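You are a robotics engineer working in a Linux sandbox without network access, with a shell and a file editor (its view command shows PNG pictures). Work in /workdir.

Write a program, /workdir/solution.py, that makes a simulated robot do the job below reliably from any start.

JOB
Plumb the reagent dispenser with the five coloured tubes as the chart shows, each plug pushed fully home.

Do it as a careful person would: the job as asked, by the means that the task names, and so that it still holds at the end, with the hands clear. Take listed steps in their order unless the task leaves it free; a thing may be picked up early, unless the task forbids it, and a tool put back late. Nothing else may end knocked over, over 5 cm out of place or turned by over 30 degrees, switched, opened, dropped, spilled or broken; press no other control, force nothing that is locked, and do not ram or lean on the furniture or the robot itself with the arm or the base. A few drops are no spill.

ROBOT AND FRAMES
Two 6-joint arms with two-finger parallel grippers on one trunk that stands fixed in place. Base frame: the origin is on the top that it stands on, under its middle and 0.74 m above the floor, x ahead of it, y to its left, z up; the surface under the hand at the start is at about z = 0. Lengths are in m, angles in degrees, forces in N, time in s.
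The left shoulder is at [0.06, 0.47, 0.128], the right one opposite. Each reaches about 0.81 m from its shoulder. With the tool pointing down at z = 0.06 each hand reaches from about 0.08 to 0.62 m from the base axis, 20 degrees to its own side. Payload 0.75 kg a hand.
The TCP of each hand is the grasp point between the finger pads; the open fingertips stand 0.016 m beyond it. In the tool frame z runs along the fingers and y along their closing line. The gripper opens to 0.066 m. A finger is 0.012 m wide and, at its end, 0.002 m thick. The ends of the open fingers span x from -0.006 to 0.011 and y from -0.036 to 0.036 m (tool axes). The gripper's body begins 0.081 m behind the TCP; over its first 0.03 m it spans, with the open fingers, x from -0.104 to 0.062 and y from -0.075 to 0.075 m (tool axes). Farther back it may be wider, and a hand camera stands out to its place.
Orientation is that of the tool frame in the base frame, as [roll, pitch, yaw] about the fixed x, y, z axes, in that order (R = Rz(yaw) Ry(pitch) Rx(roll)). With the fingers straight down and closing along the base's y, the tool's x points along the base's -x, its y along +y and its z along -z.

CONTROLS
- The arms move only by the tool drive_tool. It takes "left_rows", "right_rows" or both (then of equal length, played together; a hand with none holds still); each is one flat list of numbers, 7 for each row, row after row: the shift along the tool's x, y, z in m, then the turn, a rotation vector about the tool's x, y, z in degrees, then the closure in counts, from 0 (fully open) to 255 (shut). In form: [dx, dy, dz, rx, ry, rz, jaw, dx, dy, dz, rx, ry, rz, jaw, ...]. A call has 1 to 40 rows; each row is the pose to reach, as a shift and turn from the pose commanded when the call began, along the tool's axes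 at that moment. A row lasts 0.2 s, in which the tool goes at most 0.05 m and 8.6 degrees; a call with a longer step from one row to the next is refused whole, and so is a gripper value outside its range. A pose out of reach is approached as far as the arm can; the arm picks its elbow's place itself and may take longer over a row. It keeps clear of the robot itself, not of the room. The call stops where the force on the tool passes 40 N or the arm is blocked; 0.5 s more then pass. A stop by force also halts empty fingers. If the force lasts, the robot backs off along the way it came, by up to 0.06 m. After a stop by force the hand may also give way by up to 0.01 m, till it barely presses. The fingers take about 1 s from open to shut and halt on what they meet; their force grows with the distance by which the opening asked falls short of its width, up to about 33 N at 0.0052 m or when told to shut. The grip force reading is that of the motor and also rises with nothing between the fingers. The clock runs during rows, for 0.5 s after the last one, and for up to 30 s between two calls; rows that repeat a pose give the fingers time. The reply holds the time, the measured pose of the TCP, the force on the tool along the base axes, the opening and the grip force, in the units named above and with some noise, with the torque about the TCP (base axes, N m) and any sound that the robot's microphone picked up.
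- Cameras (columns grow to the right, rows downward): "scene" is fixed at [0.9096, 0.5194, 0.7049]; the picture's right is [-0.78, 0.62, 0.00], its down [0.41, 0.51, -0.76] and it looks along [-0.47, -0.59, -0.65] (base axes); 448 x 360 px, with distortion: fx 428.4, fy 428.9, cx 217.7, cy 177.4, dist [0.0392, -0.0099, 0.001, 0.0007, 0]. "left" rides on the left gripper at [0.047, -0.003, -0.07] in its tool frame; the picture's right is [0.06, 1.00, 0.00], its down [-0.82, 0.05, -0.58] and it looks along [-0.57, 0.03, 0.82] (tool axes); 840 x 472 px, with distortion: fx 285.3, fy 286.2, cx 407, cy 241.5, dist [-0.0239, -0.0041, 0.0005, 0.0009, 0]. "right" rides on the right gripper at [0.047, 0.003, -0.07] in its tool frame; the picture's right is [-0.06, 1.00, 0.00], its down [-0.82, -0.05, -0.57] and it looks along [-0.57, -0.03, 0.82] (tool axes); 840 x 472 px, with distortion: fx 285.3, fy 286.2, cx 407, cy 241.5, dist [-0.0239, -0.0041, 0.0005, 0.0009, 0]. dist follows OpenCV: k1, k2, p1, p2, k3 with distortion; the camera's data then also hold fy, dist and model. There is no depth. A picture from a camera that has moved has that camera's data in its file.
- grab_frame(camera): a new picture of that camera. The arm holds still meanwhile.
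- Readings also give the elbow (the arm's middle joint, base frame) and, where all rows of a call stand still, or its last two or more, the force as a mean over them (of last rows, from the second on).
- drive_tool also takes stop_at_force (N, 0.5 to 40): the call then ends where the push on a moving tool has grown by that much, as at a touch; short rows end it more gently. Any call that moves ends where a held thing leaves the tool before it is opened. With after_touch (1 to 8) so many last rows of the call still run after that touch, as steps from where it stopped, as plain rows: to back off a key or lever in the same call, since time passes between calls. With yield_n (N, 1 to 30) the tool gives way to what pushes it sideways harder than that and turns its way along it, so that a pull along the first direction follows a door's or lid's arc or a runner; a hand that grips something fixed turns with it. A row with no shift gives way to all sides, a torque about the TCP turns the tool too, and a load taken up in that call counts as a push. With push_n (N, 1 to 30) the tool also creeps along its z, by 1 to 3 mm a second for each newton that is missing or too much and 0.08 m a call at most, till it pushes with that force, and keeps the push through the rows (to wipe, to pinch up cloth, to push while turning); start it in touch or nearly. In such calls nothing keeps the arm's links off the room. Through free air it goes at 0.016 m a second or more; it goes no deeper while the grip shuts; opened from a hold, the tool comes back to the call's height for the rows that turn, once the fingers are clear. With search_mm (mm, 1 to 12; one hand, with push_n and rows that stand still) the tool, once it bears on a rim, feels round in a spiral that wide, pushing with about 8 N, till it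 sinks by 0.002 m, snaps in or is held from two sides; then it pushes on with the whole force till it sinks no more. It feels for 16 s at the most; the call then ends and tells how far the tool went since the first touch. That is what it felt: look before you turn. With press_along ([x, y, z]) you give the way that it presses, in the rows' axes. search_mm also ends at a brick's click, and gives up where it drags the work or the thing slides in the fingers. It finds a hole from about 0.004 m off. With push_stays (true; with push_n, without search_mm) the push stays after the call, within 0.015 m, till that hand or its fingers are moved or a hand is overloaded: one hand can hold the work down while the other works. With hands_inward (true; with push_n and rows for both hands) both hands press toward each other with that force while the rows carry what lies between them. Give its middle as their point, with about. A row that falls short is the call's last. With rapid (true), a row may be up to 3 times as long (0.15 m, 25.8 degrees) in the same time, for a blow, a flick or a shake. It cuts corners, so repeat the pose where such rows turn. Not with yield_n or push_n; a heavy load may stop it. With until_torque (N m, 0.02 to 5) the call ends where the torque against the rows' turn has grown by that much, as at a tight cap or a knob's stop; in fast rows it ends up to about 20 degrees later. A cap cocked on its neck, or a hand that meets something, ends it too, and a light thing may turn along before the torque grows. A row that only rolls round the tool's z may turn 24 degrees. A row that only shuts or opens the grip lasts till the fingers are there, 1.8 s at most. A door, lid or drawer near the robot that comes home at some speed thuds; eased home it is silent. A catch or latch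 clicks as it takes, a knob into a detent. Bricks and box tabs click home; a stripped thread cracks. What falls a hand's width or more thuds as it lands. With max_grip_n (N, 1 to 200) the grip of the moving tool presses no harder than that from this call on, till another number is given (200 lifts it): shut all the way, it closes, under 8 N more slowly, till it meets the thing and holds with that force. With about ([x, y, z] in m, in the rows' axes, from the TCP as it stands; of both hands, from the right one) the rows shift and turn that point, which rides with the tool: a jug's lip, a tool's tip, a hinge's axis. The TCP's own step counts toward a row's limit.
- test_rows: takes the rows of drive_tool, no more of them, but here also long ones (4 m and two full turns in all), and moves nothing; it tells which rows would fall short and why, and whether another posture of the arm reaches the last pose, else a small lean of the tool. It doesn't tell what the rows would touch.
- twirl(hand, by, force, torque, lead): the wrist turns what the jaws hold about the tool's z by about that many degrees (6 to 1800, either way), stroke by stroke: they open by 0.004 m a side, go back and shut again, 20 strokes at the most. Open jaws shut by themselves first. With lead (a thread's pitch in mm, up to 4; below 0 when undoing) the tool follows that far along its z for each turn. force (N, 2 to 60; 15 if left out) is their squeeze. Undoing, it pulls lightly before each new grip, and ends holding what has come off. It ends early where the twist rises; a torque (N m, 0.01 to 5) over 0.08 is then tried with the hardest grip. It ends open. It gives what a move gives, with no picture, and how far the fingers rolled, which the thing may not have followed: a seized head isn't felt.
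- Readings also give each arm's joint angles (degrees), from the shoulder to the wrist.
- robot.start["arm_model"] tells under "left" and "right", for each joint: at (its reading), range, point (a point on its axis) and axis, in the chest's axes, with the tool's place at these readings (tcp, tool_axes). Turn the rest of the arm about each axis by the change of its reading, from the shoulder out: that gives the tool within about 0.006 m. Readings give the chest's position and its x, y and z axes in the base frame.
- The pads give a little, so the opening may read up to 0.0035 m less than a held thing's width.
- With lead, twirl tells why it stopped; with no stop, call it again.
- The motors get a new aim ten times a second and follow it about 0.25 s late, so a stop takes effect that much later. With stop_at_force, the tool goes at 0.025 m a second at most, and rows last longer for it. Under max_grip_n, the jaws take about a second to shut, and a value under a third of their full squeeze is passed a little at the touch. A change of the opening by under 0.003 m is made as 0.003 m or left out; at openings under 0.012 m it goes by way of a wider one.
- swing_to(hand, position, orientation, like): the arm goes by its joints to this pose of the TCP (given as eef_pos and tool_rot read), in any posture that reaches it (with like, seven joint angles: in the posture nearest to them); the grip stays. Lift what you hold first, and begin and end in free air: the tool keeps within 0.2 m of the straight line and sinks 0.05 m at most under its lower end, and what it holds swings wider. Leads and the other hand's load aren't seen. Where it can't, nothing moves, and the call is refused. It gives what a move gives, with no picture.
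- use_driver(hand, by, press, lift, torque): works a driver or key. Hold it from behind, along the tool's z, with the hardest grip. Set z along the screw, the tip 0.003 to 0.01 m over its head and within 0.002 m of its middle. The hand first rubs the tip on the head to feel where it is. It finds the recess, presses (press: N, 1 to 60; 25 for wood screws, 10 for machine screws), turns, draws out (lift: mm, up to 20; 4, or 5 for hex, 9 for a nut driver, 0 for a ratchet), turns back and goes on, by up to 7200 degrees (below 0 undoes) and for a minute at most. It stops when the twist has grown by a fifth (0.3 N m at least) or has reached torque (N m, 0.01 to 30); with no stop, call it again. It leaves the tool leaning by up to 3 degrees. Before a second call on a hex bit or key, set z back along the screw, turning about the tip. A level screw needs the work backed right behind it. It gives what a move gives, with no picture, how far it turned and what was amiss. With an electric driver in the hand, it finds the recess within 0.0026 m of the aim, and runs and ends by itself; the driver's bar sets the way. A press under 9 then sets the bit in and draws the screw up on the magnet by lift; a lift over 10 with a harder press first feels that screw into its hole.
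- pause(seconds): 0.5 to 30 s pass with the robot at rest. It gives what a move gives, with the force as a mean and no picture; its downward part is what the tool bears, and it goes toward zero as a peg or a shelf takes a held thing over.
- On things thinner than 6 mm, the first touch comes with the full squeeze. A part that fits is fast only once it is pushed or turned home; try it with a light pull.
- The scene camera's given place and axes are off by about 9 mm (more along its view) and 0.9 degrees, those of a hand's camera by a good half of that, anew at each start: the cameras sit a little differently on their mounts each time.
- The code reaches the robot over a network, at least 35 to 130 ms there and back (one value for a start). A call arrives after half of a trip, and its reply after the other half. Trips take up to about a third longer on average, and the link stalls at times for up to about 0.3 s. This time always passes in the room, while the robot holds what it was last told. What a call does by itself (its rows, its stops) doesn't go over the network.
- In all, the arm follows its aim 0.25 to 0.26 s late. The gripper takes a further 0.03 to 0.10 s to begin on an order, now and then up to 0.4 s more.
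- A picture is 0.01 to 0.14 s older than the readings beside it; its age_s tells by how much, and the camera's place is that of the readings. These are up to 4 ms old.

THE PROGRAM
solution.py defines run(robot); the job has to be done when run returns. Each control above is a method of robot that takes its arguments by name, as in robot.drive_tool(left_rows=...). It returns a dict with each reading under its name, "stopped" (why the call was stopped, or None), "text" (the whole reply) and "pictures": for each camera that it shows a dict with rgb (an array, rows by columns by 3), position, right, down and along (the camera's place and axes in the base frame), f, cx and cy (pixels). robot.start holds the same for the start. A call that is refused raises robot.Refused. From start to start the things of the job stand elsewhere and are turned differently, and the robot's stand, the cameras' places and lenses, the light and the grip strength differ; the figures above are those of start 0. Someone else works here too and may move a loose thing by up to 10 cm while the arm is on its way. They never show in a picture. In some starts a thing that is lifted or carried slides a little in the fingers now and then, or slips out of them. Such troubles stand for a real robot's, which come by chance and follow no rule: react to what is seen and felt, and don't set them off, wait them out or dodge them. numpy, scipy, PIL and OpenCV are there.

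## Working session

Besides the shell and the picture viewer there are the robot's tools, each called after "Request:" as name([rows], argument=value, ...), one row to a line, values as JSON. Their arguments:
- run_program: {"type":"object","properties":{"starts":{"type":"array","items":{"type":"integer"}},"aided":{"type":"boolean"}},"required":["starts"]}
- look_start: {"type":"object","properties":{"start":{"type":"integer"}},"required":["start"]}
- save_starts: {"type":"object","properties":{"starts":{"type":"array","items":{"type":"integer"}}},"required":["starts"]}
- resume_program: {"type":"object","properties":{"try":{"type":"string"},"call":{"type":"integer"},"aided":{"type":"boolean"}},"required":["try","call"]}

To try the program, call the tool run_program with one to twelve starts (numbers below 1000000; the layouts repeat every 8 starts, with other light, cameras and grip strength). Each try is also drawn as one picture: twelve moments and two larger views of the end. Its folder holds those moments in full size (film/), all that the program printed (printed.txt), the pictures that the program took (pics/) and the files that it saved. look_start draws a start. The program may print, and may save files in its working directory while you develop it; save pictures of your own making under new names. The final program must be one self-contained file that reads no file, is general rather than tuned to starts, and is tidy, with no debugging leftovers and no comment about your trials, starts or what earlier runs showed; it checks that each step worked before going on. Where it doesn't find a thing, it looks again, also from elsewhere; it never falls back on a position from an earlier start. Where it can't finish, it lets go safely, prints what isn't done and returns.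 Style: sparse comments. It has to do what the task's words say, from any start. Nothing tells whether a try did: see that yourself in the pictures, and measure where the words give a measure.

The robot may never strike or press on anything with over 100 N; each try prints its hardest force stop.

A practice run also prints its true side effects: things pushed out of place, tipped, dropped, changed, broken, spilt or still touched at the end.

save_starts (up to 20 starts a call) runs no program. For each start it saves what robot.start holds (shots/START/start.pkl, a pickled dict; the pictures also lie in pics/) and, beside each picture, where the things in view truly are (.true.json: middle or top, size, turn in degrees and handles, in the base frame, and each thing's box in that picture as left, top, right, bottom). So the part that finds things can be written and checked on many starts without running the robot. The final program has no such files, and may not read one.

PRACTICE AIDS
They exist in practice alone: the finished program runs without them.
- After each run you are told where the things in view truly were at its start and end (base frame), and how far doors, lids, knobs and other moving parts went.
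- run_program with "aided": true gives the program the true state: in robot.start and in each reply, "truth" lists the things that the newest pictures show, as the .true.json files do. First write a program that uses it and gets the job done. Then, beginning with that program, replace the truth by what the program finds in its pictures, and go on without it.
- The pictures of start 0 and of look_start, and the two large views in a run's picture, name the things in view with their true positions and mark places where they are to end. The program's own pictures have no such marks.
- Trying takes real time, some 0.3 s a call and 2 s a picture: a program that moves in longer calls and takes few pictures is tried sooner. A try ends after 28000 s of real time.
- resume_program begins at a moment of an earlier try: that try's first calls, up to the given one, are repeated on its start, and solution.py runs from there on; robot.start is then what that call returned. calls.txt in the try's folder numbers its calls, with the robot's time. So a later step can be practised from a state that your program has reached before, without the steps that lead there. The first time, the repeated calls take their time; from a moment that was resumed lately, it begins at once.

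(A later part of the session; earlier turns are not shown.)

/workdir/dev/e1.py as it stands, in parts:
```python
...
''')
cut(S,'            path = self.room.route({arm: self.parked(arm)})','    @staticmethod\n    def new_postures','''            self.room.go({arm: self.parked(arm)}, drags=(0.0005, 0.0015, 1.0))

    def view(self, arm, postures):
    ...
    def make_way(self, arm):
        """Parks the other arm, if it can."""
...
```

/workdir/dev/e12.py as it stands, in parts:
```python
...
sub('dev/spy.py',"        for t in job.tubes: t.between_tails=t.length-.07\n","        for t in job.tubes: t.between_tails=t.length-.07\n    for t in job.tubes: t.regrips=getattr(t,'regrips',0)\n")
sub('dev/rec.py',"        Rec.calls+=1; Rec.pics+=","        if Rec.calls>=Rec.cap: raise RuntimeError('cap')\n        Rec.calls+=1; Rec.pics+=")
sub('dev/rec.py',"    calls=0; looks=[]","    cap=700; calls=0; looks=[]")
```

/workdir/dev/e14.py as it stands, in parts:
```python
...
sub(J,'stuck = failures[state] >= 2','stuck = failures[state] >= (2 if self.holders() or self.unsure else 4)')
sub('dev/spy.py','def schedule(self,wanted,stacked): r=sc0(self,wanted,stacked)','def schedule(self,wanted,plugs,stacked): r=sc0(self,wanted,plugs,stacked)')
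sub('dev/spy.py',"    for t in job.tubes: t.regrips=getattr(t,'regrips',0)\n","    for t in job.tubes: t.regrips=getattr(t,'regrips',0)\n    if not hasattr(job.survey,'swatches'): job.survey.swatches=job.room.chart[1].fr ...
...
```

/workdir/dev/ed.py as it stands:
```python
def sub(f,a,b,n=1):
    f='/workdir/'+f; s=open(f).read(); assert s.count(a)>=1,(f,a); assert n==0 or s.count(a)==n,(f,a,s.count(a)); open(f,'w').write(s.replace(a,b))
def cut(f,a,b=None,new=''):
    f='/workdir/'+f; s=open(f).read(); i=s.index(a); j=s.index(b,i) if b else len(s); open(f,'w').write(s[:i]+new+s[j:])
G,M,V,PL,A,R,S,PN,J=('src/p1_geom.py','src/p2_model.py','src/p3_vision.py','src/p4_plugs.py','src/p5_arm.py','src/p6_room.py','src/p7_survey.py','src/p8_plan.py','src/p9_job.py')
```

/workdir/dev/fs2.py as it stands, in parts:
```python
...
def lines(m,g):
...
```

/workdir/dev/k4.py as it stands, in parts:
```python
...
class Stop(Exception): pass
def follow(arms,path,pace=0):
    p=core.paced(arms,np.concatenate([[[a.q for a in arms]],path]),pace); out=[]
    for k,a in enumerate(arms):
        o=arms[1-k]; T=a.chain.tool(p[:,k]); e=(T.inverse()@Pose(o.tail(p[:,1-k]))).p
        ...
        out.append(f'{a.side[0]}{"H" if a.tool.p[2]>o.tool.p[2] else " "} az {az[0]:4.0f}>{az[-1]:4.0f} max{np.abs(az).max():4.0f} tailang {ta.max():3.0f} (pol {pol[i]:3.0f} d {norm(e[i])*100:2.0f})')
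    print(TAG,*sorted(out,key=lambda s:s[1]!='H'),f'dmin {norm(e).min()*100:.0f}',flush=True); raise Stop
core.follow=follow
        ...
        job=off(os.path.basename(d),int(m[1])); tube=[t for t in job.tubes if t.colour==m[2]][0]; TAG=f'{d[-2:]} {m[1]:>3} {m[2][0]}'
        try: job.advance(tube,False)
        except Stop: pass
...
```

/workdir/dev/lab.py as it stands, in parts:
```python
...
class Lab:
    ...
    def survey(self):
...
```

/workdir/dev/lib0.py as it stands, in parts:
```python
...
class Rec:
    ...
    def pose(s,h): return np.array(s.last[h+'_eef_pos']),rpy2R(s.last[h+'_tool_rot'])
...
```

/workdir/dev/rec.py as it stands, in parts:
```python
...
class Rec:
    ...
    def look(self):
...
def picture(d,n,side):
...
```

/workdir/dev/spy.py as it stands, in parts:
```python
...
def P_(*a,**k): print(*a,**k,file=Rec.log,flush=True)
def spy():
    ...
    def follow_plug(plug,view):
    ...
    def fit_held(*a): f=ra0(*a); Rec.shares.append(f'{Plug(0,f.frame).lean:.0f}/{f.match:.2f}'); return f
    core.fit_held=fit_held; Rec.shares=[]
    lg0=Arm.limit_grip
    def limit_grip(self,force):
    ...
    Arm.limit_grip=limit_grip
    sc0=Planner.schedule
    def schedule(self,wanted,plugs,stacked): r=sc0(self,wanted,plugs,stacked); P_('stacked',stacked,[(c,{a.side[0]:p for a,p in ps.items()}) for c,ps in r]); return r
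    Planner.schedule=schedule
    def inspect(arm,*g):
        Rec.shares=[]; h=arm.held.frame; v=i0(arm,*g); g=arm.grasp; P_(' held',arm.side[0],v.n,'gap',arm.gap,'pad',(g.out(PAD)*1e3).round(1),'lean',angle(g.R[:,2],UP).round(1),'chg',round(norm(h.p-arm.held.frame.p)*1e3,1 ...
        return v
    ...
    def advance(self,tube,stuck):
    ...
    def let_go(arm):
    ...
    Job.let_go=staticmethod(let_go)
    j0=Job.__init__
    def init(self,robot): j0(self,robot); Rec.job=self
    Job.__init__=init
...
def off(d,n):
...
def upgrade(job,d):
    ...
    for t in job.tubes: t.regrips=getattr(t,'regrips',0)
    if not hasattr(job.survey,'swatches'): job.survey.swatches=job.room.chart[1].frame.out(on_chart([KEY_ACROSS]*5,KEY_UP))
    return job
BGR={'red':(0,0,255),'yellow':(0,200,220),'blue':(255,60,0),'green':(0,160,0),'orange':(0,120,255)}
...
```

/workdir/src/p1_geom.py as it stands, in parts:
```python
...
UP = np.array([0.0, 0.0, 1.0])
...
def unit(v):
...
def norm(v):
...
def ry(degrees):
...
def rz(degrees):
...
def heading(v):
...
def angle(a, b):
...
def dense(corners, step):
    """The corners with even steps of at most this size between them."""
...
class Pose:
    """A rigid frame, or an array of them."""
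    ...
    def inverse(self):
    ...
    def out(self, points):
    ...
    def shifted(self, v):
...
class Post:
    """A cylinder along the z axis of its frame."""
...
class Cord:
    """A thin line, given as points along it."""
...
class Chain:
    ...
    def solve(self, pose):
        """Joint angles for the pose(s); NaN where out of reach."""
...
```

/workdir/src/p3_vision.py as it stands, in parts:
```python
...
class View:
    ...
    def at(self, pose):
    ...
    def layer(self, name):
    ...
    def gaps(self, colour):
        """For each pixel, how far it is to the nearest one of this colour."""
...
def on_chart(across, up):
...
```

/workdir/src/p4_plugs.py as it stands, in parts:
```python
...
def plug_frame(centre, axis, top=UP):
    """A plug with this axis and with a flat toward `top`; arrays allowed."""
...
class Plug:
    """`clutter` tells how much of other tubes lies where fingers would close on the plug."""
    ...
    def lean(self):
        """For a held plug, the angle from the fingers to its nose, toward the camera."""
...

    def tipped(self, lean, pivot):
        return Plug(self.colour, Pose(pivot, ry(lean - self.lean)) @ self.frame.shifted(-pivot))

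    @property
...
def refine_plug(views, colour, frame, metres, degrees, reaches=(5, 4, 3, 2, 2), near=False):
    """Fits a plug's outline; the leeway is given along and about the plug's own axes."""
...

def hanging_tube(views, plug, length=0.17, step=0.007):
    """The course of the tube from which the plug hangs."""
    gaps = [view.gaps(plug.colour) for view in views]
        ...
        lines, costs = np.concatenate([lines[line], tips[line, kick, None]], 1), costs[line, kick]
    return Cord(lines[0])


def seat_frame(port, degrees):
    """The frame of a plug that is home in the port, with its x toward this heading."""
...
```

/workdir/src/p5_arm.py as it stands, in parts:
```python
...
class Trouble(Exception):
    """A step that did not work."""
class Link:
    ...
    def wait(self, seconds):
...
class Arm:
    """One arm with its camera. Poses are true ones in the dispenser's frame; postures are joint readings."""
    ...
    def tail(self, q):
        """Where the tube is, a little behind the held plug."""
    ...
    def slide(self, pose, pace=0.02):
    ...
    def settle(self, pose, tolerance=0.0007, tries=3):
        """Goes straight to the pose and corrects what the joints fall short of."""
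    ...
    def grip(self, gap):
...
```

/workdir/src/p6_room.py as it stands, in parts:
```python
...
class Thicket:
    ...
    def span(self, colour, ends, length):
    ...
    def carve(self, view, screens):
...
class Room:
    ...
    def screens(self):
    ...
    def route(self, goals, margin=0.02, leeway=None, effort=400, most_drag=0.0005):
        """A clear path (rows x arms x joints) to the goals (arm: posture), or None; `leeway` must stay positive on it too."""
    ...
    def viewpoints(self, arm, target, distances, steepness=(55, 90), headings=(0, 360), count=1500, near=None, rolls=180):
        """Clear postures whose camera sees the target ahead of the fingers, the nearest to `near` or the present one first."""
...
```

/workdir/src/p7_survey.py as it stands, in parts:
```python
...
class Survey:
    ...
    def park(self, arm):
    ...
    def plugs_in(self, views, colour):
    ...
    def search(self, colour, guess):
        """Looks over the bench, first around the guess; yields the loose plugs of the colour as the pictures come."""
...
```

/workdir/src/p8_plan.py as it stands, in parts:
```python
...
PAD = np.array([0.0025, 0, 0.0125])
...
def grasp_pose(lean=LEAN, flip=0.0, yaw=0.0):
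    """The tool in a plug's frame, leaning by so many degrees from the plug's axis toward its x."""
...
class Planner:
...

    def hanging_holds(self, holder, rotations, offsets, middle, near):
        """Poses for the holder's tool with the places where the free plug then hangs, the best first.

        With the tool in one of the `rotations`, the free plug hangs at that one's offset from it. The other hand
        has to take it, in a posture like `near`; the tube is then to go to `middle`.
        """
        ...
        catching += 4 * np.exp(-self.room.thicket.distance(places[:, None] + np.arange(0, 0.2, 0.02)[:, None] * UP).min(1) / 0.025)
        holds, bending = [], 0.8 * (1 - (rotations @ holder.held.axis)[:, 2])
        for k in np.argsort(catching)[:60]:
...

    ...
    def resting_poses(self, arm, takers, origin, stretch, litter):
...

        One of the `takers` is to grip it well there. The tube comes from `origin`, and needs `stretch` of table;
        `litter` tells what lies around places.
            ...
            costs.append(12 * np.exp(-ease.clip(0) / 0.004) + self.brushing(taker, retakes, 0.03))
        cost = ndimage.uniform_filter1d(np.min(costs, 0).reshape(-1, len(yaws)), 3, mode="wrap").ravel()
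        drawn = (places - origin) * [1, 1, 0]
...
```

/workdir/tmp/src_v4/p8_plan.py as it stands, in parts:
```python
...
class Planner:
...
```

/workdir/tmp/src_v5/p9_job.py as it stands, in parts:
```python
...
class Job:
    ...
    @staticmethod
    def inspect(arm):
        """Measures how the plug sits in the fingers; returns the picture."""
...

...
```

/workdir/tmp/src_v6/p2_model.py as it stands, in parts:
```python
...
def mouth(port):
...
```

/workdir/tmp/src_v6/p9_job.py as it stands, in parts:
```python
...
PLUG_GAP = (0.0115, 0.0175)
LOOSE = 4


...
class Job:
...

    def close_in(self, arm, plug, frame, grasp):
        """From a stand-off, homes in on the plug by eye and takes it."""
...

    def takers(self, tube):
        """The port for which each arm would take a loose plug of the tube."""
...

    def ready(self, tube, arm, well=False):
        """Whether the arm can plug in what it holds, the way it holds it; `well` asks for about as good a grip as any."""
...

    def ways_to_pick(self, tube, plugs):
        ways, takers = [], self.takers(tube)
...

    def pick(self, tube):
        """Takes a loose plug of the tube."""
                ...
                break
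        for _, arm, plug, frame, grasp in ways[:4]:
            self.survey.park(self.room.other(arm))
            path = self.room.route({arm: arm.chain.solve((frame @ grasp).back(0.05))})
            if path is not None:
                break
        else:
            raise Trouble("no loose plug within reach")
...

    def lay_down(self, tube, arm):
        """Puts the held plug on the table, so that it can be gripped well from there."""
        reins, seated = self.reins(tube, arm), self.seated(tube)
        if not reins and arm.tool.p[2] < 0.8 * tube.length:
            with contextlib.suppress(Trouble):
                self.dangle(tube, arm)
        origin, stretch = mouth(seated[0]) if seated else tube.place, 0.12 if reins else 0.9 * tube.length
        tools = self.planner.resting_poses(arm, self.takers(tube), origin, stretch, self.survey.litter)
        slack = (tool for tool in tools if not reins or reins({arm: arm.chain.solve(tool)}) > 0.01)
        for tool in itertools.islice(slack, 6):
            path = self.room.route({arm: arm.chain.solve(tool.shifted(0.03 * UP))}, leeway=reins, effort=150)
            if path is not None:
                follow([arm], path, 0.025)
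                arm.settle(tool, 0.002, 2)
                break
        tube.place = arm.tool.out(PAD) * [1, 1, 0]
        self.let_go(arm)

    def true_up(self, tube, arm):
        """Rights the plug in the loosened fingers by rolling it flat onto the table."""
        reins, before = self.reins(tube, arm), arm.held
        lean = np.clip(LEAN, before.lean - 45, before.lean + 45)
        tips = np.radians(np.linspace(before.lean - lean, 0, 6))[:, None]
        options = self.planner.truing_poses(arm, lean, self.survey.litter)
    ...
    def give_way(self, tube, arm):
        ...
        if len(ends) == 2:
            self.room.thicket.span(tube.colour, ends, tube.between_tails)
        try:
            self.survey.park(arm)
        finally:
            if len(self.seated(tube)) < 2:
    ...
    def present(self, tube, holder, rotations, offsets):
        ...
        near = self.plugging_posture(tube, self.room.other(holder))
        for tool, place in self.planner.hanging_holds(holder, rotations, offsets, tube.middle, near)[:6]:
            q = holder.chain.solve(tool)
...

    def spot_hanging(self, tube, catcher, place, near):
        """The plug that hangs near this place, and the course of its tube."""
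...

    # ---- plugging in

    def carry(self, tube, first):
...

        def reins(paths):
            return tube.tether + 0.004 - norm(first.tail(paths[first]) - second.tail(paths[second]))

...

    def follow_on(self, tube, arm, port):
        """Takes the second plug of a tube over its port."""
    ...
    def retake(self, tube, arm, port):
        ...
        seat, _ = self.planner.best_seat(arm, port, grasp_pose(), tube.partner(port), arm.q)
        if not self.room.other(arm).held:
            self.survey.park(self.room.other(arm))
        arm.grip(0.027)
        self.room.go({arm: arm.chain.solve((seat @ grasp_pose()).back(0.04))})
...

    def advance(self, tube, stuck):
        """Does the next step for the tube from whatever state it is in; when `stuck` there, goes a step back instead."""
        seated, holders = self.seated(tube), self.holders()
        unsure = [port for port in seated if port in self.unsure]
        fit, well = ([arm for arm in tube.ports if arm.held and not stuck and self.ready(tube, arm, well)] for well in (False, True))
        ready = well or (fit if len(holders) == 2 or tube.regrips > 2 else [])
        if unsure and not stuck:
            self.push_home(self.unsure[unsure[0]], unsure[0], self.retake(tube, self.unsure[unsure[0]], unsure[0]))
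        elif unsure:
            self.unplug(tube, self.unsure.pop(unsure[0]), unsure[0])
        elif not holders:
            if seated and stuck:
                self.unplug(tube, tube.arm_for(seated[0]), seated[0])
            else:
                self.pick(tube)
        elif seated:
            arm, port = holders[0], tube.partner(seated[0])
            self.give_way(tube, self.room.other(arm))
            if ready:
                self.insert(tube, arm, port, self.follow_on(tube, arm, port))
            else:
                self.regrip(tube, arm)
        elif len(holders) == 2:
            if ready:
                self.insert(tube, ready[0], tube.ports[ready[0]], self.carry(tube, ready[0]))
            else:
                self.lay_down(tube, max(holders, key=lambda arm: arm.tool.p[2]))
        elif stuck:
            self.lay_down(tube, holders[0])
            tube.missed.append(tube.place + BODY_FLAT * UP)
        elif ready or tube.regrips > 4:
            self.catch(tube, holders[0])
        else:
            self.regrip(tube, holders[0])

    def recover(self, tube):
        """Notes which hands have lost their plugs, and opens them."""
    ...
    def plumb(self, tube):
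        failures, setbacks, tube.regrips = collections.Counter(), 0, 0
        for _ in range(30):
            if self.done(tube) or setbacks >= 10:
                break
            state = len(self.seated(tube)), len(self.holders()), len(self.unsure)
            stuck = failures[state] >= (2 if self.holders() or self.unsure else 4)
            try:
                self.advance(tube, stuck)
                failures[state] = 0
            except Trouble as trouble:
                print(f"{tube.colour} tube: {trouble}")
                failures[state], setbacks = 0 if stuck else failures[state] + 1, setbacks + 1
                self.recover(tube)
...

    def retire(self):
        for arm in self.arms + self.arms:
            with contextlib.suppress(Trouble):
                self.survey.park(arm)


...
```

```bash
cd /workdir/dev; cat > e2.py <<'E'
from ed import *
sub(J,'LOOSE = 4\n','CATCHING_GAP = 0.036\n')
cut(J,'    def close_in(self, arm, plug, frame, grasp):','    def takers(self, tube):','''    def close_in(self, arm, plug, frame, grasp, last=0.02):
        """From a stand-off, homes in on the plug by eye and takes it; the last look is from `last` metres back."""
        first = None
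        for back in (0.05, 0.02, last, last, last):
            arm.settle((frame @ grasp).back(back), 0.002, 1 if back else 2)
            before, plug = plug, follow_plug(plug, arm.look())
            if plug is None or (plug.lying and (norm(plug.frame.p - before.frame.p) > 0.009 or angle(plug.axis, before.axis) > 20)):
                raise Trouble("the plug is no longer where it was")
            first = first or plug
            if norm(plug.frame.p - first.frame.p) > 0.035:
                raise Trouble("the plug moves away from the hand")
            frame = plug_frame(plug.frame.p, plug.axis * [1, 1, not plug.lying], frame.R[:, 0])
            if back == last and norm(plug.frame.p - before.frame.p) < 0.004:
                break
        arm.settle(frame @ grasp, tries=2)
        self.grab(arm, plug)

    @staticmethod
    def inspect(arm):
        """Measures how the plug sits in the fingers, unless it is hidden; returns the picture."""
        view, colour = arm.look(), arm.held.colour
        if arm.gap < PLUG_GAP[0]:
            raise Trouble("the plug slipped out of the fingers")
        own = view.at(arm.mount)
        own.mask = np.zeros_like(view.mask)
        fit = fit_held(own, arm.held)
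        if fit.match > 0.37:
            # The camera sees the plug side on, so one picture can misjudge its lean.
            plug = Plug(colour, fit.frame)
            arm.leans = arm.leans[-2:] + [plug.lean]
            arm.held = Plug(colour, refine_plug([own], colour, plug.tipped(np.median(arm.leans)).frame, 0.003, 1, (3, 2, 2), True).frame)
        return view

''')
sub(PL,'''    def tipped(self, lean, pivot):
        return Plug(self.colour, Pose(pivot, ry(lean - self.lean)) @ self.frame.shifted(-pivot))
''','''    def tipped(self, lean):
        return Plug(self.colour, Pose(self.frame.p, ry(lean - self.lean) @ self.frame.R))
''')
cut(J,'    def pick(self, tube):','        for _, arm, plug, frame, grasp in ways[:4]:','''    def pick(self, tube, choosy=False):
        """Takes a loose plug of the tube; when `choosy`, only if it is soon found and can be gripped well enough to be plugged in."""
        ways, seated = [], self.seated(tube)
        for plugs in itertools.islice(self.survey.search(tube.colour, tube.place), 4 if choosy else None):
            if seated and plugs:
                plugs = plugs[:1]
                self.room.thicket.span(tube.colour, [seat_frame(seated[0], 0).out(TAIL), plugs[0].frame.out(TAIL)], tube.between_tails)
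                for view in self.survey.views:
                    self.room.thicket.carve(view, self.room.screens())
            if ways := self.ways_to_pick(tube, plugs):
                break
        ways = [way for way in ways if not choosy or self.suits(tube, way[1], way[-1])]
''')
sub(J,'''            self.survey.park(self.room.other(arm))
            path = self.room.route({arm: arm.chain.solve((frame @ grasp).back(0.05))})
            if path is not None:
                break
        else:''','''            self.survey.make_way(arm)
            path = self.room.route({arm: arm.chain.solve((frame @ grasp).back(0.05))})
            if path is not None:
                break
        else:''')
cut(J,'    def ready(self, tube, arm, well=False):','    def ways_to_pick(','''    def suits(self, tube, arm, grasp, well=False):
        """Whether the arm can plug in what it holds with this grasp; `well` asks for about as good a grasp as any."""
        port = self.takers(tube).get(arm)
        if port is None:
            return False
        spare, best = (self.planner.seat_room(arm, one, port, tube.partner(port)) for one in (grasp, grasp_pose()))
        return spare > -0.001 and (not well or (41 < angle(grasp.R[:, 2], UP) < 68 and spare > min(0.002, best - 0.004)))

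''')
cut(J,'    def lay_down(self, tube, arm):','    @staticmethod\n    def let_go','''    def lay_down(self, tube, arm):
        """Puts the held plug on the table; unless the other hand has the tube too, so that it can be gripped well from there."""
        reins, seated, other = self.reins(tube, arm), self.seated(tube), self.room.other(arm)
        if not reins and arm.tool.p[2] < 0.8 * tube.length:
            with contextlib.suppress(Trouble):
                self.dangle(tube, arm)
        origin = other.tail(other.q) if other.held else mouth(seated[0]) if seated else tube.place
        takers = [] if other.held else self.takers(tube)
        tools = self.planner.resting_poses(arm, takers, origin, (0.55 if reins else 0.9) * tube.length, self.survey.litter)
        slack = (tool for tool in tools if not reins or reins({arm: arm.chain.solve(tool)}) > 0.01)
        for tool in itertools.islice(slack, 10):
            path = self.room.route({arm: arm.chain.solve(tool.shifted(0.03 * UP))}, leeway=reins, effort=150)
            if path is not None:
                break
        else:
            raise Trouble("no room to lay the plug down")
        follow([arm], path, 0.025)
        arm.settle(tool, 0.002, 2)
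        tube.place = arm.tool.out(PAD) * [1, 1, 0]
        self.let_go(arm)
        self.withdraw(arm)

''')
sub(PN,'''        cost = ndimage.uniform_filter1d(np.min(costs, 0).reshape(-1, len(yaws)), 3, mode="wrap").ravel()''',
'''        cost = ndimage.uniform_filter1d(np.min(costs or [0 * g["x"]], 0).reshape(-1, len(yaws)), 3, mode="wrap").ravel()''')
sub(PN,'One of the `takers` is to grip it well there.','One of the `takers`, if any, is to grip it well there.')
sub(PN,'def hanging_holds(self, holder, rotations, offsets, middle, near):','def hanging_holds(self, holder, rotations, offsets, middle, near, avoid):')
sub(PN,'the tube is then to go to `middle`.','the tube is then to go to `middle`. Places like those in `avoid` come later.')
sub(PN,'''        holds, bending = [], 0.8''','''        catching += sum(np.exp(-norm(places - place) / 0.04) for place in avoid)
        holds, bending = [], 0.8''')
sub(J,'rotations, offsets, tube.middle, near)[:6]:','rotations, offsets, tube.middle, near, tube.missed)[:6]:')
cut(J,'    def spot_hanging(self','    # ---- plugging in','''    def still_view(self, arm, view, colour):
        """Waits till the tube has stopped swinging; returns a picture from where the arm is."""
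        for seconds in (0.5, 8, 8, 8, 8):
            self.link.wait(seconds)
            before, view = view, arm.look()
            if np.sum((view.layer(colour) > 0.6) & (before.gaps(colour) > 2.5)) < 25:
                break
        return view

    def spot_hanging(self, tube, catcher, place, near):
        """The plug that hangs near this place, and the course of its tube."""
        holder = self.room.other(catcher)
        top = holder.tail(holder.q)
        tools, cost = self.planner.catch_costs(catcher, place, near)
        best = tools[np.argmin(cost)]
        facing, views = heading(best.R[:, 2]), []
        self.room.hanging = [Post(place[:2], 0.05, (0, top[2]))]
        for wide, rise in ((40, 0), (45, 0), (60, 0), (90, 0.08), (180, 0.08)):
            postures = self.room.viewpoints(catcher, place + rise * UP, (0.2, 0.27), (20, 55), (facing - wide, facing + wide), 4000, catcher.chain.solve(best), wide)
            eyes = [view.pose.p for view in views] + [9 * UP]
            view = self.survey.view(catcher, postures[cdist((catcher.chain.tool(postures) @ catcher.mount).p, eyes).min(1) > 0.07])
            if view is not None:
                views = views[-2:] + [view if views else self.still_view(catcher, view, tube.colour)]
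                for plug in self.survey.plugs_in(views, tube.colour) if views[1:] else []:
                    hangs = norm(plug.frame.p - top) < tube.length and plug.frame.p[2] < top[2] - 0.06
                    if hangs and (rise or norm((plug.frame.p - place)[:2]) < 0.1):
                        return plug, hanging_tube(views, plug, top)
        raise Trouble("the free plug was not found")

    def take_hanging(self, tube, holder, catcher):
        port, near = tube.ports[catcher], self.plugging_posture(tube, catcher)
        for good in (4.5, 7, np.inf):
            plug, cord = self.spot_hanging(tube, catcher, tube.place, near)
            ways = [] if plug.lying else self.planner.grasps_for(catcher, plug, port, tube.partner(port), cord=cord, near=near)
            self.room.hanging = [cord, Post(plug.frame.p[:2], 0.012, (0, plug.frame.p[2]))]
            paths = ((self.room.route({catcher: catcher.chain.solve((frame @ grasp).back(0.05))}), frame, grasp) for cost, frame, grasp in ways[:4] if cost < good)
            if way := next((way for way in paths if way[0] is not None), None):
                break
            if norm((plug.frame.p - holder.tool.p)[:2]) > 0.12:
                raise Trouble("the hanging tube has caught on something")
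            turns = rz(np.arange(-45, 46, 15))
            offset = plug.frame.p - holder.tool.p - 0.03 * UP * (plug.frame.p[2] < 0.03)
            self.survey.park(catcher)
            self.room.hanging = []
            self.present(tube, holder, turns @ holder.tool.R, turns @ offset)
        else:
            raise Trouble("the free plug is out of reach")
        path, frame, grasp = way
        catcher.grip(CATCHING_GAP)
        follow([catcher], path)
        try:
            self.close_in(catcher, plug, frame, grasp.shifted([-0.0015, 0, 0]), last=0)
        except Trouble:
            catcher.grip(CATCHING_GAP)
            catcher.slide(catcher.tool.back(0.05))
            raise

    def catch(self, tube, holder):
        """Lets the tube hang from one hand and takes its free plug with the other."""
        catcher = self.room.other(holder)
        self.give_way(tube, catcher)
        self.dangle(tube, holder)
        try:
            self.take_hanging(tube, holder, catcher)
        except Trouble:
            tube.missed.append(tube.place)
            self.survey.make_way(holder)
            raise
        finally:
            self.room.hanging = []
        for arm in self.arms:
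            self.inspect(arm)
        tube.tether = max(norm(holder.tail(holder.q) - catcher.tail(catcher.q)), 0.6 * tube.length)

''')
sub(PL,'''def hanging_tube(views, plug, length=0.17, step=0.007):
    """The course of the tube from which the plug hangs."""''','''def hanging_tube(views, plug, top, length=0.15, step=0.007):
    """The course of the tube by which the plug hangs from `top`: traced near the plug, and straight from there."""''')
sub(PL,'    return Cord(lines[0])','    return Cord(np.vstack([lines[0], dense(np.array([lines[0, -1], top]), step)]))')
cut(J,'''        def reins(paths):
            return tube.tether + 0.004''','''    def follow_on(''','''        def taut(paths):
            return tube.tether + 0.004 - norm(first.tail(paths[first]) - second.tail(paths[second]))

        def unwound(paths):
            """Neither hand turns its camera's side to the other, for the tube would then wind round it."""
            sides = [unit((arm.chain.tool(paths[arm]).inverse() @ Pose(other.tail(paths[other]))).p)[:, 0] for arm, other in ((first, second), (second, first))]
            return np.min([taut(paths)] + [0.1 * (max(0.5, *side[[0, -1]] + 0.05) - side) for side in sides], 0)

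        postures = self.planner.waiting_postures(second, later, port, busy, tube.tether)
        for reins, drag, count in ((unwound, 0.0005, 5), (unwound, 0.0015, 3), (taut, 0.0015, 5)):
            for q in postures[:count]:
                path = self.room.route({first: busy[0], second: q}, leeway=reins, most_drag=drag)
                if path is not None:
                    follow([first, second], path, 0.025)
                    return seat
        raise Trouble("no clear way to the ports")

''')
cut(J,'    def advance(self, tube, stuck):','    def recover(self, tube):','''    def advance(self, tube, stuck):
        """Does the next step for the tube from whatever state it is in; when `stuck` there, goes a step back instead."""
        seated, holders = self.seated(tube), self.holders()
        unsure = [port for port in seated if port in self.unsure]
        poor = [arm for arm in holders if stuck or not self.suits(tube, arm, arm.grasp, not seated and tube.regrips < 2)]
        if unsure and not stuck:
            self.push_home(self.unsure[unsure[0]], unsure[0], self.retake(tube, self.unsure[unsure[0]], unsure[0]))
        elif unsure:
            self.unplug(tube, self.unsure.pop(unsure[0]), unsure[0])
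        elif seated and holders:
            self.give_way(tube, self.room.other(holders[0]))
            if poor:
                self.lay_down(tube, holders[0])
            else:
                port = tube.partner(seated[0])
                self.insert(tube, holders[0], port, self.follow_on(tube, holders[0], port))
        elif seated and stuck and not seated[0].startswith("bottle"):
            self.unplug(tube, tube.arm_for(seated[0]), seated[0])
        elif not holders:
            self.pick(tube, choosy=bool(seated) and not seated[0].startswith("bottle"))
        elif len(holders) == 2 and poor:
            tube.regrips += 1
            self.lay_down(tube, max(poor, key=lambda arm: arm.tool.p[2]))
        elif len(holders) == 2:
            arm, port = next(iter(tube.ports.items()))
            self.insert(tube, arm, port, self.carry(tube, arm))
        elif stuck:
            self.lay_down(tube, holders[0])
            tube.missed.append(tube.place + BODY_FLAT * UP)
        else:
            self.catch(tube, holders[0])

''')
sub(J,'''        for _ in range(30):
            if self.done(tube) or setbacks >= 10:
                break
            state = len(self.seated(tube)), len(self.holders()), len(self.unsure)
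            stuck = failures[state] >= (2 if self.holders() or self.unsure else 4)
''','''        for _ in range(30):
            if self.done(tube) or setbacks >= 12:
                break
            state = len(self.seated(tube)), len(self.holders()), sum(port in self.unsure for port in tube.ports.values())
            stuck = failures[state] >= (5 if state == (0, 1, 0) else 2)
''')
sub(J,'''        if not self.room.other(arm).held:
            self.survey.park(self.room.other(arm))
''','''        if not self.room.other(arm).held:
            self.survey.make_way(arm)
''')
sub(J,'''    except Trouble as trouble:
        print(f"Stopped: {trouble}")
''','''    except (Trouble, ValueError, IndexError) as trouble:
        print(f"Stopped: {trouble}")
''')
sub(J,'''    def retire(self):
        for arm in self.arms + self.arms:''','''    def retire(self):
        for tube in self.tubes:
            if any(arm.held.colour == tube.colour for arm in self.holders()):
                self.clear_hands(tube)
        for arm in self.arms + self.arms:''')
cut('dev/spy.py','    lg0=Arm.limit_grip','    sc0=Planner','')
sub('dev/spy.py','def inspect(arm,*g):','def inspect(arm):'); sub('dev/spy.py','v=i0(arm,*g)','v=i0(arm)')
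sub('dev/spy.py',"""    if not hasattr(job.survey,'swatches'): job.survey.swatches=job.room.chart[1].frame.out(on_chart([KEY_ACROSS]*5,KEY_UP))
""","""    if not hasattr(job.survey,'decoys'): job.survey.decoys={t.colour:[(job.survey.swatches[COLOURS.index(t.colour)],.025)]+[(mouth(p)-.013*UP,CAP_RADIUS) for p in t.ports.values() if p.startswith('bottle')] for t in job.tubes}
""")
sub('dev/spy.py',"    j0=Job.__init__\n","""    sv0=Job.still_view
    def still_view(self,arm,view,colour):
        n=Rec.pics; v=sv0(self,arm,view,colour); Rec.pics-n>1 and P_(f' <swinging {Rec.pics-n}>',end=''); return v
    Job.still_view=still_view
    d0=core.drive
    def drive(arms,aims):
        try: d0(arms,aims)
        except Trouble as e: P_(f' <DRIVE c{Rec.calls} {e}>',end=''); print(f'<c{Rec.calls} {e}>',end=' '); raise
    core.drive=drive
    j0=Job.__init__
""")
sub('dev/rec.py','cap=800','cap=1000')
E
python e2.py; time python k4.py 035
```

```text
41  64 o rH az   -5> -15 max  49 tailang 100 (pol  35 d  8) l  az   -8>  54 max  54 tailang  99 (pol  41 d  9) dmin 7
41 147 b lH az    6>  24 max  67 tailang 110 (pol  25 d  7) r  az    8> -45 max  46 tailang 108 (pol  25 d 10) dmin 8
41 293 r rH az   -4> -41 max 120 tailang 137 (pol  36 d 28) l  az    1>  43 max  43 tailang  73 (pol  65 d 27) dmin 26
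41 404 g lH az   -9> -68 max  71 tailang  92 (pol  65 d  7) r  az   43> -32 max  56 tailang 109 (pol  19 d  9) dmin 8
41 534 y lH az   -6>  73 max 104 tailang  89 (pol 110 d 23) r  az   -7>  79 max 114 tailang 128 (pol  55 d 31) dmin 17
42  66 o rH az   -1>  -0 max  54 tailang 103 (pol  26 d 12) l  az    7>  27 max  27 tailang  98 (pol  32 d  9) dmin 11
42 184 b lH az    4>   4 max  74 tailang 116 (pol  18 d  8) r  az    9> -35 max  35 tailang 108 (pol  22 d 10) dmin 8
42 263 r rH az   -2>-360 max 360 tailang 139 (pol  19 d 23) l  az   -1>  26 max  26 tailang  73 (pol  63 d 27) dmin 23
42 366 y Trouble('no room to lay the plug down')
42 483 g rH az  -18>  41 max 107 tailang 118 (pol  51 d 10) l  az    5> -66 max 116 tailang 116 (pol  81 d 13) dmin 8
42 742 r lH az  -26> -66 max  78 tailang 119 (pol  19 d 21) r  az  -37> -10 max  44 tailang 121 (pol   6 d 28) dmin 19
43  66 o rH az   -9>   4 max  66 tailang 113 (pol  19 d 11) l  az   -6>  10 max  10 tailang  99 (pol  29 d  9) dmin 11
43 157 b lH az    4> -11 max  52 tailang 115 (pol  13 d  7) r  az    7> -26 max  26 tailang 108 (pol  20 d 10) dmin 9
43 254 r rH az   -1>-360 max 360 tailang 155 (pol  28 d 28) l  az   -1> 328 max 328 tailang 116 (pol   2 d 24) dmin 23
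43 369 y lH az    5> 312 max 312 tailang 153 (pol  25 d 15) r  az   -5>  94 max 120 tailang 123 (pol  74 d 17) dmin 16
43 525 g rH az   20>-116 max 116 tailang 125 (pol  58 d  9) l  az   16> -32 max 145 tailang 126 (pol   6 d 12) dmin 9
44  72 o rH az  -10>   4 max  70 tailang 115 (pol  17 d 11) l  az   -5>  10 max  10 tailang  99 (pol  29 d  9) dmin 11
44 153 b lH az    7> 346 max 347 tailang 132 (pol   4 d 12) r  az    3> -13 max  14 tailang 109 (pol  19 d 10) dmin 10
44 239 r rH az   -9>-350 max 350 tailang 148 (pol  28 d 24) l  az    2> -22 max  22 tailang  73 (pol  57 d 28) dmin 24
44 334 y lH az    3> 400 max 400 tailang 153 (pol  31 d 15) r  az   -7>  94 max  94 tailang  98 (pol  83 d 23) dmin 16
44 655 g IndexError('list index out of range')
45  69 b lH az    6> 361 max 361 tailang 134 (pol  16 d  8) r  az    6> -28 max  28 tailang 109 (pol  19 d 10) dmin 8
45 162 r rH az   -9>-360 max 362 tailang 153 (pol  27 d 27) l  az    3>   6 max  12 tailang  78 (pol  50 d 37) dmin 27
45 240 o rH az   -1>   3 max  53 tailang 105 (pol  24 d 11) l  az   10>   9 max  10 tailang  99 (pol  29 d  9) dmin 11
45 352 y lH az   -2> 401 max 401 tailang 146 (pol  20 d 11) r  az   -6>  97 max  97 tailang 109 (pol  62 d 19) dmin 14
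45 464 g lH az   -6> -71 max  71 tailang 112 (pol  14 d 19) r  az  -14> -79 max  79 tailang  84 (pol  49 d  6) dmin 6
46  94 o rH az  -32> -12 max  64 tailang  93 (pol  45 d  9) l  az  -13>  50 max  50 tailang  99 (pol  37 d  9) dmin 9
46 171 b lH az   11>  27 max  69 tailang 100 (pol  39 d  7) r  az   11> -58 max  58 tailang 108 (pol  31 d 10) dmin 9
46 546 g lH az   -1> -67 max 106 tailang  98 (pol  68 d 17) r  az   14> -44 max 122 tailang 129 (pol  35 d 17) dmin 12
47  70 o rH az  -24> -15 max  68 tailang  82 (pol  70 d  6) l  az   -2>  64 max  64 tailang  99 (pol  46 d  9) dmin 6
47 167 b lH az    3>  27 max  53 tailang  99 (pol  34 d  7) r  az    9> -56 max  57 tailang 109 (pol  26 d 10) dmin 7
47 282 r rH az   -7> -34 max  90 tailang 124 (pol  21 d 26) l  az   -8>  41 max  42 tailang  77 (pol  61 d 35) dmin 26
47 390 g lH az    3> -69 max  69 tailang  84 (pol  73 d  8) r  az   13> -29 max  48 tailang 104 (pol  23 d 16) dmin 9
47 515 y lH az   -1>  77 max 120 tailang  98 (pol 112 d 26) r  az    3>-102 max 102 tailang  98 (pol  88 d 26) dmin 23
real	1m0.274s
user	0m59.415s
sys	0m0.945s
```

```bash
cd /workdir/dev; cat > k8.py <<'E'
import sys
from spy import *
job=off('035_start42',366); tube=[t for t in job.tubes if t.colour=='yellow'][0]
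for a in job.arms:
    g=a.grasp; print(a.side,a.tool.p,angle(g.R[:,2],UP),g.out(PAD),job.suits(tube,a,g),job.suits(tube,a,g,True),[job.planner.seat_room(a,x,tube.ports[a],tube.partner(tube.ports[a])) for x in (g,grasp_pose())])
poor=[a for a in job.arms if not job.suits(tube,a,a.grasp,True)]; arm=max(poor,key=lambda a:a.tool.p[2]); other=job.room.other(arm)
reins=job.reins(tube,arm)
tools=job.planner.resting_poses(arm,[],other.tail(other.q),.55*tube.length,job.survey.litter); print(len(tools),tube.tether,tube.length)
for t in tools[:10]:
    q=arm.chain.solve(t.shifted(.03*UP)); print(t.p,reins({arm:q}),job.room.route({arm:q},leeway=reins,effort=150) is not None,job.room.route({arm:q},effort=150) is not None)
E
python k8.py
```

```text
left [0.1135 0.0203 0.4939] 54.421108260206665 [0.0005 0.0001 0.0002] True True [np.float64(0.013431753893379483), np.float64(0.01581875372663859)]
right [0.117  0.0385 0.0922] 47.66048269708343 [ 0.0067 -0.0005 -0.0012] False False [-1.0, np.float64(0.02)]
1645 0.35030320268772286 0.40325
[ 0.1255 -0.4085  0.0238] -0.2348344695630571 False True
[ 0.1284 -0.409   0.0238] -0.23590785629240496 False True
[ 0.1255 -0.4385  0.0238] -0.25588702287419884 False True
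[ 0.1284 -0.379   0.0238] -0.21563418323418826 False True
[ 0.1062 -0.3803  0.0238] -0.2175878994865068 False True
[ 0.1284 -0.439   0.0238] -0.2569819716894731 False True
[ 0.1312 -0.4103  0.0238] -0.23868210971971615 False True
[ 0.1312 -0.3503  0.0238] -0.19884330450054832 False True
[ 0.1255 -0.4126  0.0288] -0.22734704937117844 False True
[ 0.1312 -0.3803  0.0238] -0.21832348161260362 False True
```

```bash
cd /workdir/dev; cat > e3.py <<'E'
from ed import *
cut(J,'        def taut(paths):','    def follow_on(','''        def reins(limit, paths):
            """The tube stays slack, and neither hand turns its camera's side to the other, for the tube would wind round it."""
            spare = [tube.tether + 0.004 - norm(first.tail(paths[first]) - second.tail(paths[second]))]
            for arm, other in ((first, second), (second, first)):
                side = unit((arm.chain.tool(paths[arm]).inverse() @ Pose(other.tail(paths[other]))).p)[:, 0]
                spare.append(0.1 * (max(limit, *side[[0, -1]] + 0.05) - side))
            return np.min(spare, 0)

        postures = self.planner.waiting_postures(second, later, port, busy, tube.tether)
        for limit, drag, count in ((0.15, 0.0005, 4), (0.5, 0.0005, 4), (0.5, 0.0015, 3), (1, 0.0015, 5)):
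            for q in postures[:count]:
                path = self.room.route({first: busy[0], second: q}, leeway=functools.partial(reins, limit), most_drag=drag)
                if path is not None:
                    follow([first, second], path, 0.025)
                    return seat
        raise Trouble("no clear way to the ports")

''')
sub(J,'''            tube.regrips += 1
            self.lay_down(tube, max(poor, key=lambda arm: arm.tool.p[2]))
''','''            self.hand_over(tube, min(poor, key=lambda arm: arm.tool.p[2]))
''')
sub(J,'''    @staticmethod
    def let_go(arm):''','''    def hand_over(self, tube, arm):
        """Leaves the tube to the other hand, so that this one can take its plug afresh."""
        tube.regrips += 1
        if self.room.other(arm).tool.p[2] - arm.tool.p[2] < 0.6 * tube.length:
            self.lay_down(tube, arm)
        else:
            tube.place = arm.tool.out(PAD)
            tube.missed.append(tube.place)
            self.let_go(arm)

    @staticmethod
    def let_go(arm):''')
sub(J,'''            self.room.thicket.span(tube.colour, ends, tube.between_tails)
        try:''','''            self.room.thicket.span(tube.colour, ends, tube.between_tails)
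        elif self.holders():
            self.room.thicket.span(tube.colour, [ends[0], tube.place], norm(ends[0] - tube.place) + 0.01)
        try:''')
sub('dev/k4.py',"def follow(arms,path,pace=0):\n","def follow(arms,path,pace=0):\n    if len(arms)<2: print(TAG,'single',arms[0].side); raise Stop\n")
sub('dev/k4.py',"f'dmin {norm(e).min()*100:.0f}'","f'dmin {norm(e).min()*100:.0f} rows {len(p)} cpu {time.process_time()-T0:.0f}'")
sub('dev/k4.py',"        try: job.adv","        T0=time.process_time()\n        try: job.adv")
E
python e3.py; time python k4.py 035
```

```text
41  64 o rH az   -5> -15 max  49 tailang 100 (pol  35 d  8) l  az   -8>  54 max  54 tailang  99 (pol  41 d  9) dmin 7 rows 35 cpu 0
41 147 b lH az    6>  24 max  67 tailang 110 (pol  25 d  7) r  az    8> -45 max  46 tailang 108 (pol  25 d 10) dmin 8 rows 35 cpu 1
41 293 r rH az   -3> -41 max  41 tailang 105 (pol  22 d 27) l  az   -0>  43 max  43 tailang  73 (pol  65 d 27) dmin 27 rows 32 cpu 4
41 404 g lH az   -9> -68 max  71 tailang  92 (pol  65 d  7) r  az   43> -32 max  56 tailang 109 (pol  19 d  9) dmin 8 rows 33 cpu 1
41 534 y lH az   -7>  73 max  73 tailang  91 (pol  36 d 14) r  az   -7>  79 max  99 tailang 119 (pol  48 d 31) dmin 11 rows 66 cpu 4
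42  66 o rH az   -1>  -0 max  54 tailang 103 (pol  26 d 12) l  az    7>  27 max  27 tailang  98 (pol  32 d  9) dmin 11 rows 33 cpu 0
42 184 b lH az    4>   4 max  74 tailang 116 (pol  18 d  8) r  az    9> -35 max  35 tailang 108 (pol  22 d 10) dmin 8 rows 35 cpu 0
42 263 r rH az   -1>   0 max  86 tailang 122 (pol  21 d 28) l  az   -3>  26 max  32 tailang  73 (pol  63 d 27) dmin 24 rows 42 cpu 3
42 366 y AttributeError("'Dummy' object has no attribute 'call'")
42 483 g rH az  -19>  41 max  78 tailang 100 (pol  41 d 17) l  az    2> -66 max  66 tailang  69 (pol  92 d 10) dmin 9 rows 61 cpu 7
42 742 r lH az  -26> -66 max  78 tailang 119 (pol  19 d 21) r  az  -37> -10 max  44 tailang 121 (pol   6 d 28) dmin 19 rows 38 cpu 4
43  66 o rH az   -9>   4 max  66 tailang 113 (pol  19 d 11) l  az   -6>  10 max  10 tailang  99 (pol  29 d  9) dmin 11 rows 33 cpu 0
43 157 b lH az    4> -11 max  52 tailang 115 (pol  13 d  7) r  az    7> -26 max  26 tailang 108 (pol  20 d 10) dmin 9 rows 34 cpu 1
43 254 r rH az    3>   0 max  51 tailang 108 (pol  19 d 21) l  az   -4> -32 max  79 tailang  83 (pol  31 d 24) dmin 16 rows 53 cpu 5
43 369 y lH az    8> -48 max  97 tailang 128 (pol  13 d 14) r  az   -4>  94 max  94 tailang 118 (pol  12 d 22) dmin 16 rows 52 cpu 4
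43 525 g rH az   20> 232 max 237 tailang 150 (pol  32 d 12) l  az   11> -40 max  40 tailang  95 (pol  31 d 18) dmin 9 rows 43 cpu 14
44  72 o rH az  -10>   4 max  70 tailang 115 (pol  17 d 11) l  az   -5>  10 max  10 tailang  99 (pol  29 d  9) dmin 11 rows 33 cpu 0
44 153 b lH az    7> 346 max 347 tailang 132 (pol   4 d 12) r  az    3> -13 max  14 tailang 109 (pol  19 d 10) dmin 10 rows 36 cpu 1
44 239 r rH az   -9>-350 max 350 tailang 130 (pol   4 d 23) l  az    6> -22 max  24 tailang  75 (pol  56 d 29) dmin 23 rows 47 cpu 5
44 334 y lH az    4>  40 max 113 tailang 132 (pol  17 d 14) r  az   -6>  94 max  94 tailang  98 (pol  83 d 23) dmin 16 rows 39 cpu 4
44 655 g single right
45  69 b lH az    6>   1 max  91 tailang 125 (pol   9 d  8) r  az    6> -28 max  28 tailang 109 (pol  19 d  9) dmin 8 rows 35 cpu 0
45 162 r rH az    0>-360 max 360 tailang 134 (pol   9 d 32) l  az    2>   6 max  16 tailang  73 (pol  55 d 27) dmin 27 rows 47 cpu 2
45 240 o rH az   -1>   3 max  53 tailang 105 (pol  24 d 11) l  az   10>   9 max  10 tailang  99 (pol  29 d  9) dmin 11 rows 33 cpu 0
45 352 y lH az   -2>  41 max  95 tailang 126 (pol   7 d 16) r  az   -6>  97 max  99 tailang 104 (pol  79 d 21) dmin 17 rows 42 cpu 5
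45 464 g lH az    4> -71 max  89 tailang 112 (pol  44 d 13) r  az  -13> -79 max  91 tailang  78 (pol  90 d  9) dmin 6 rows 55 cpu 5
46  94 o rH az  -32> -12 max  64 tailang  93 (pol  45 d  9) l  az  -13>  50 max  50 tailang  99 (pol  37 d  9) dmin 9 rows 28 cpu 0
46 171 b lH az   11>  27 max  69 tailang 100 (pol  39 d  7) r  az   11> -58 max  58 tailang 108 (pol  31 d 10) dmin 9 rows 33 cpu 0
46 546 g lH az   -1> -73 max  73 tailang  99 (pol  46 d 19) r  az   10> -52 max  67 tailang 109 (pol  15 d 10) dmin 10 rows 48 cpu 16
47  70 o rH az  -24> -15 max  68 tailang  82 (pol  70 d  6) l  az   -2>  64 max  64 tailang  99 (pol  46 d  9) dmin 6 rows 27 cpu 0
47 167 b lH az    3>  27 max  53 tailang  99 (pol  34 d  7) r  az    9> -56 max  57 tailang 109 (pol  26 d 10) dmin 7 rows 36 cpu 1
47 282 r rH az   -7> -34 max  90 tailang 124 (pol  21 d 26) l  az   -8>  41 max  42 tailang  77 (pol  61 d 35) dmin 26 rows 33 cpu 1
47 390 g lH az    3> -69 max  69 tailang  84 (pol  73 d  8) r  az   13> -29 max  48 tailang 104 (pol  23 d 16) dmin 9 rows 35 cpu 1
47 515 y lH az    2>  77 max  89 tailang  91 (pol  81 d 23) r  az   -1>-102 max 102 tailang  98 (pol  94 d 23) dmin 22 rows 40 cpu 5
real	1m44.149s
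user	1m42.445s
sys	0m1.042s
```

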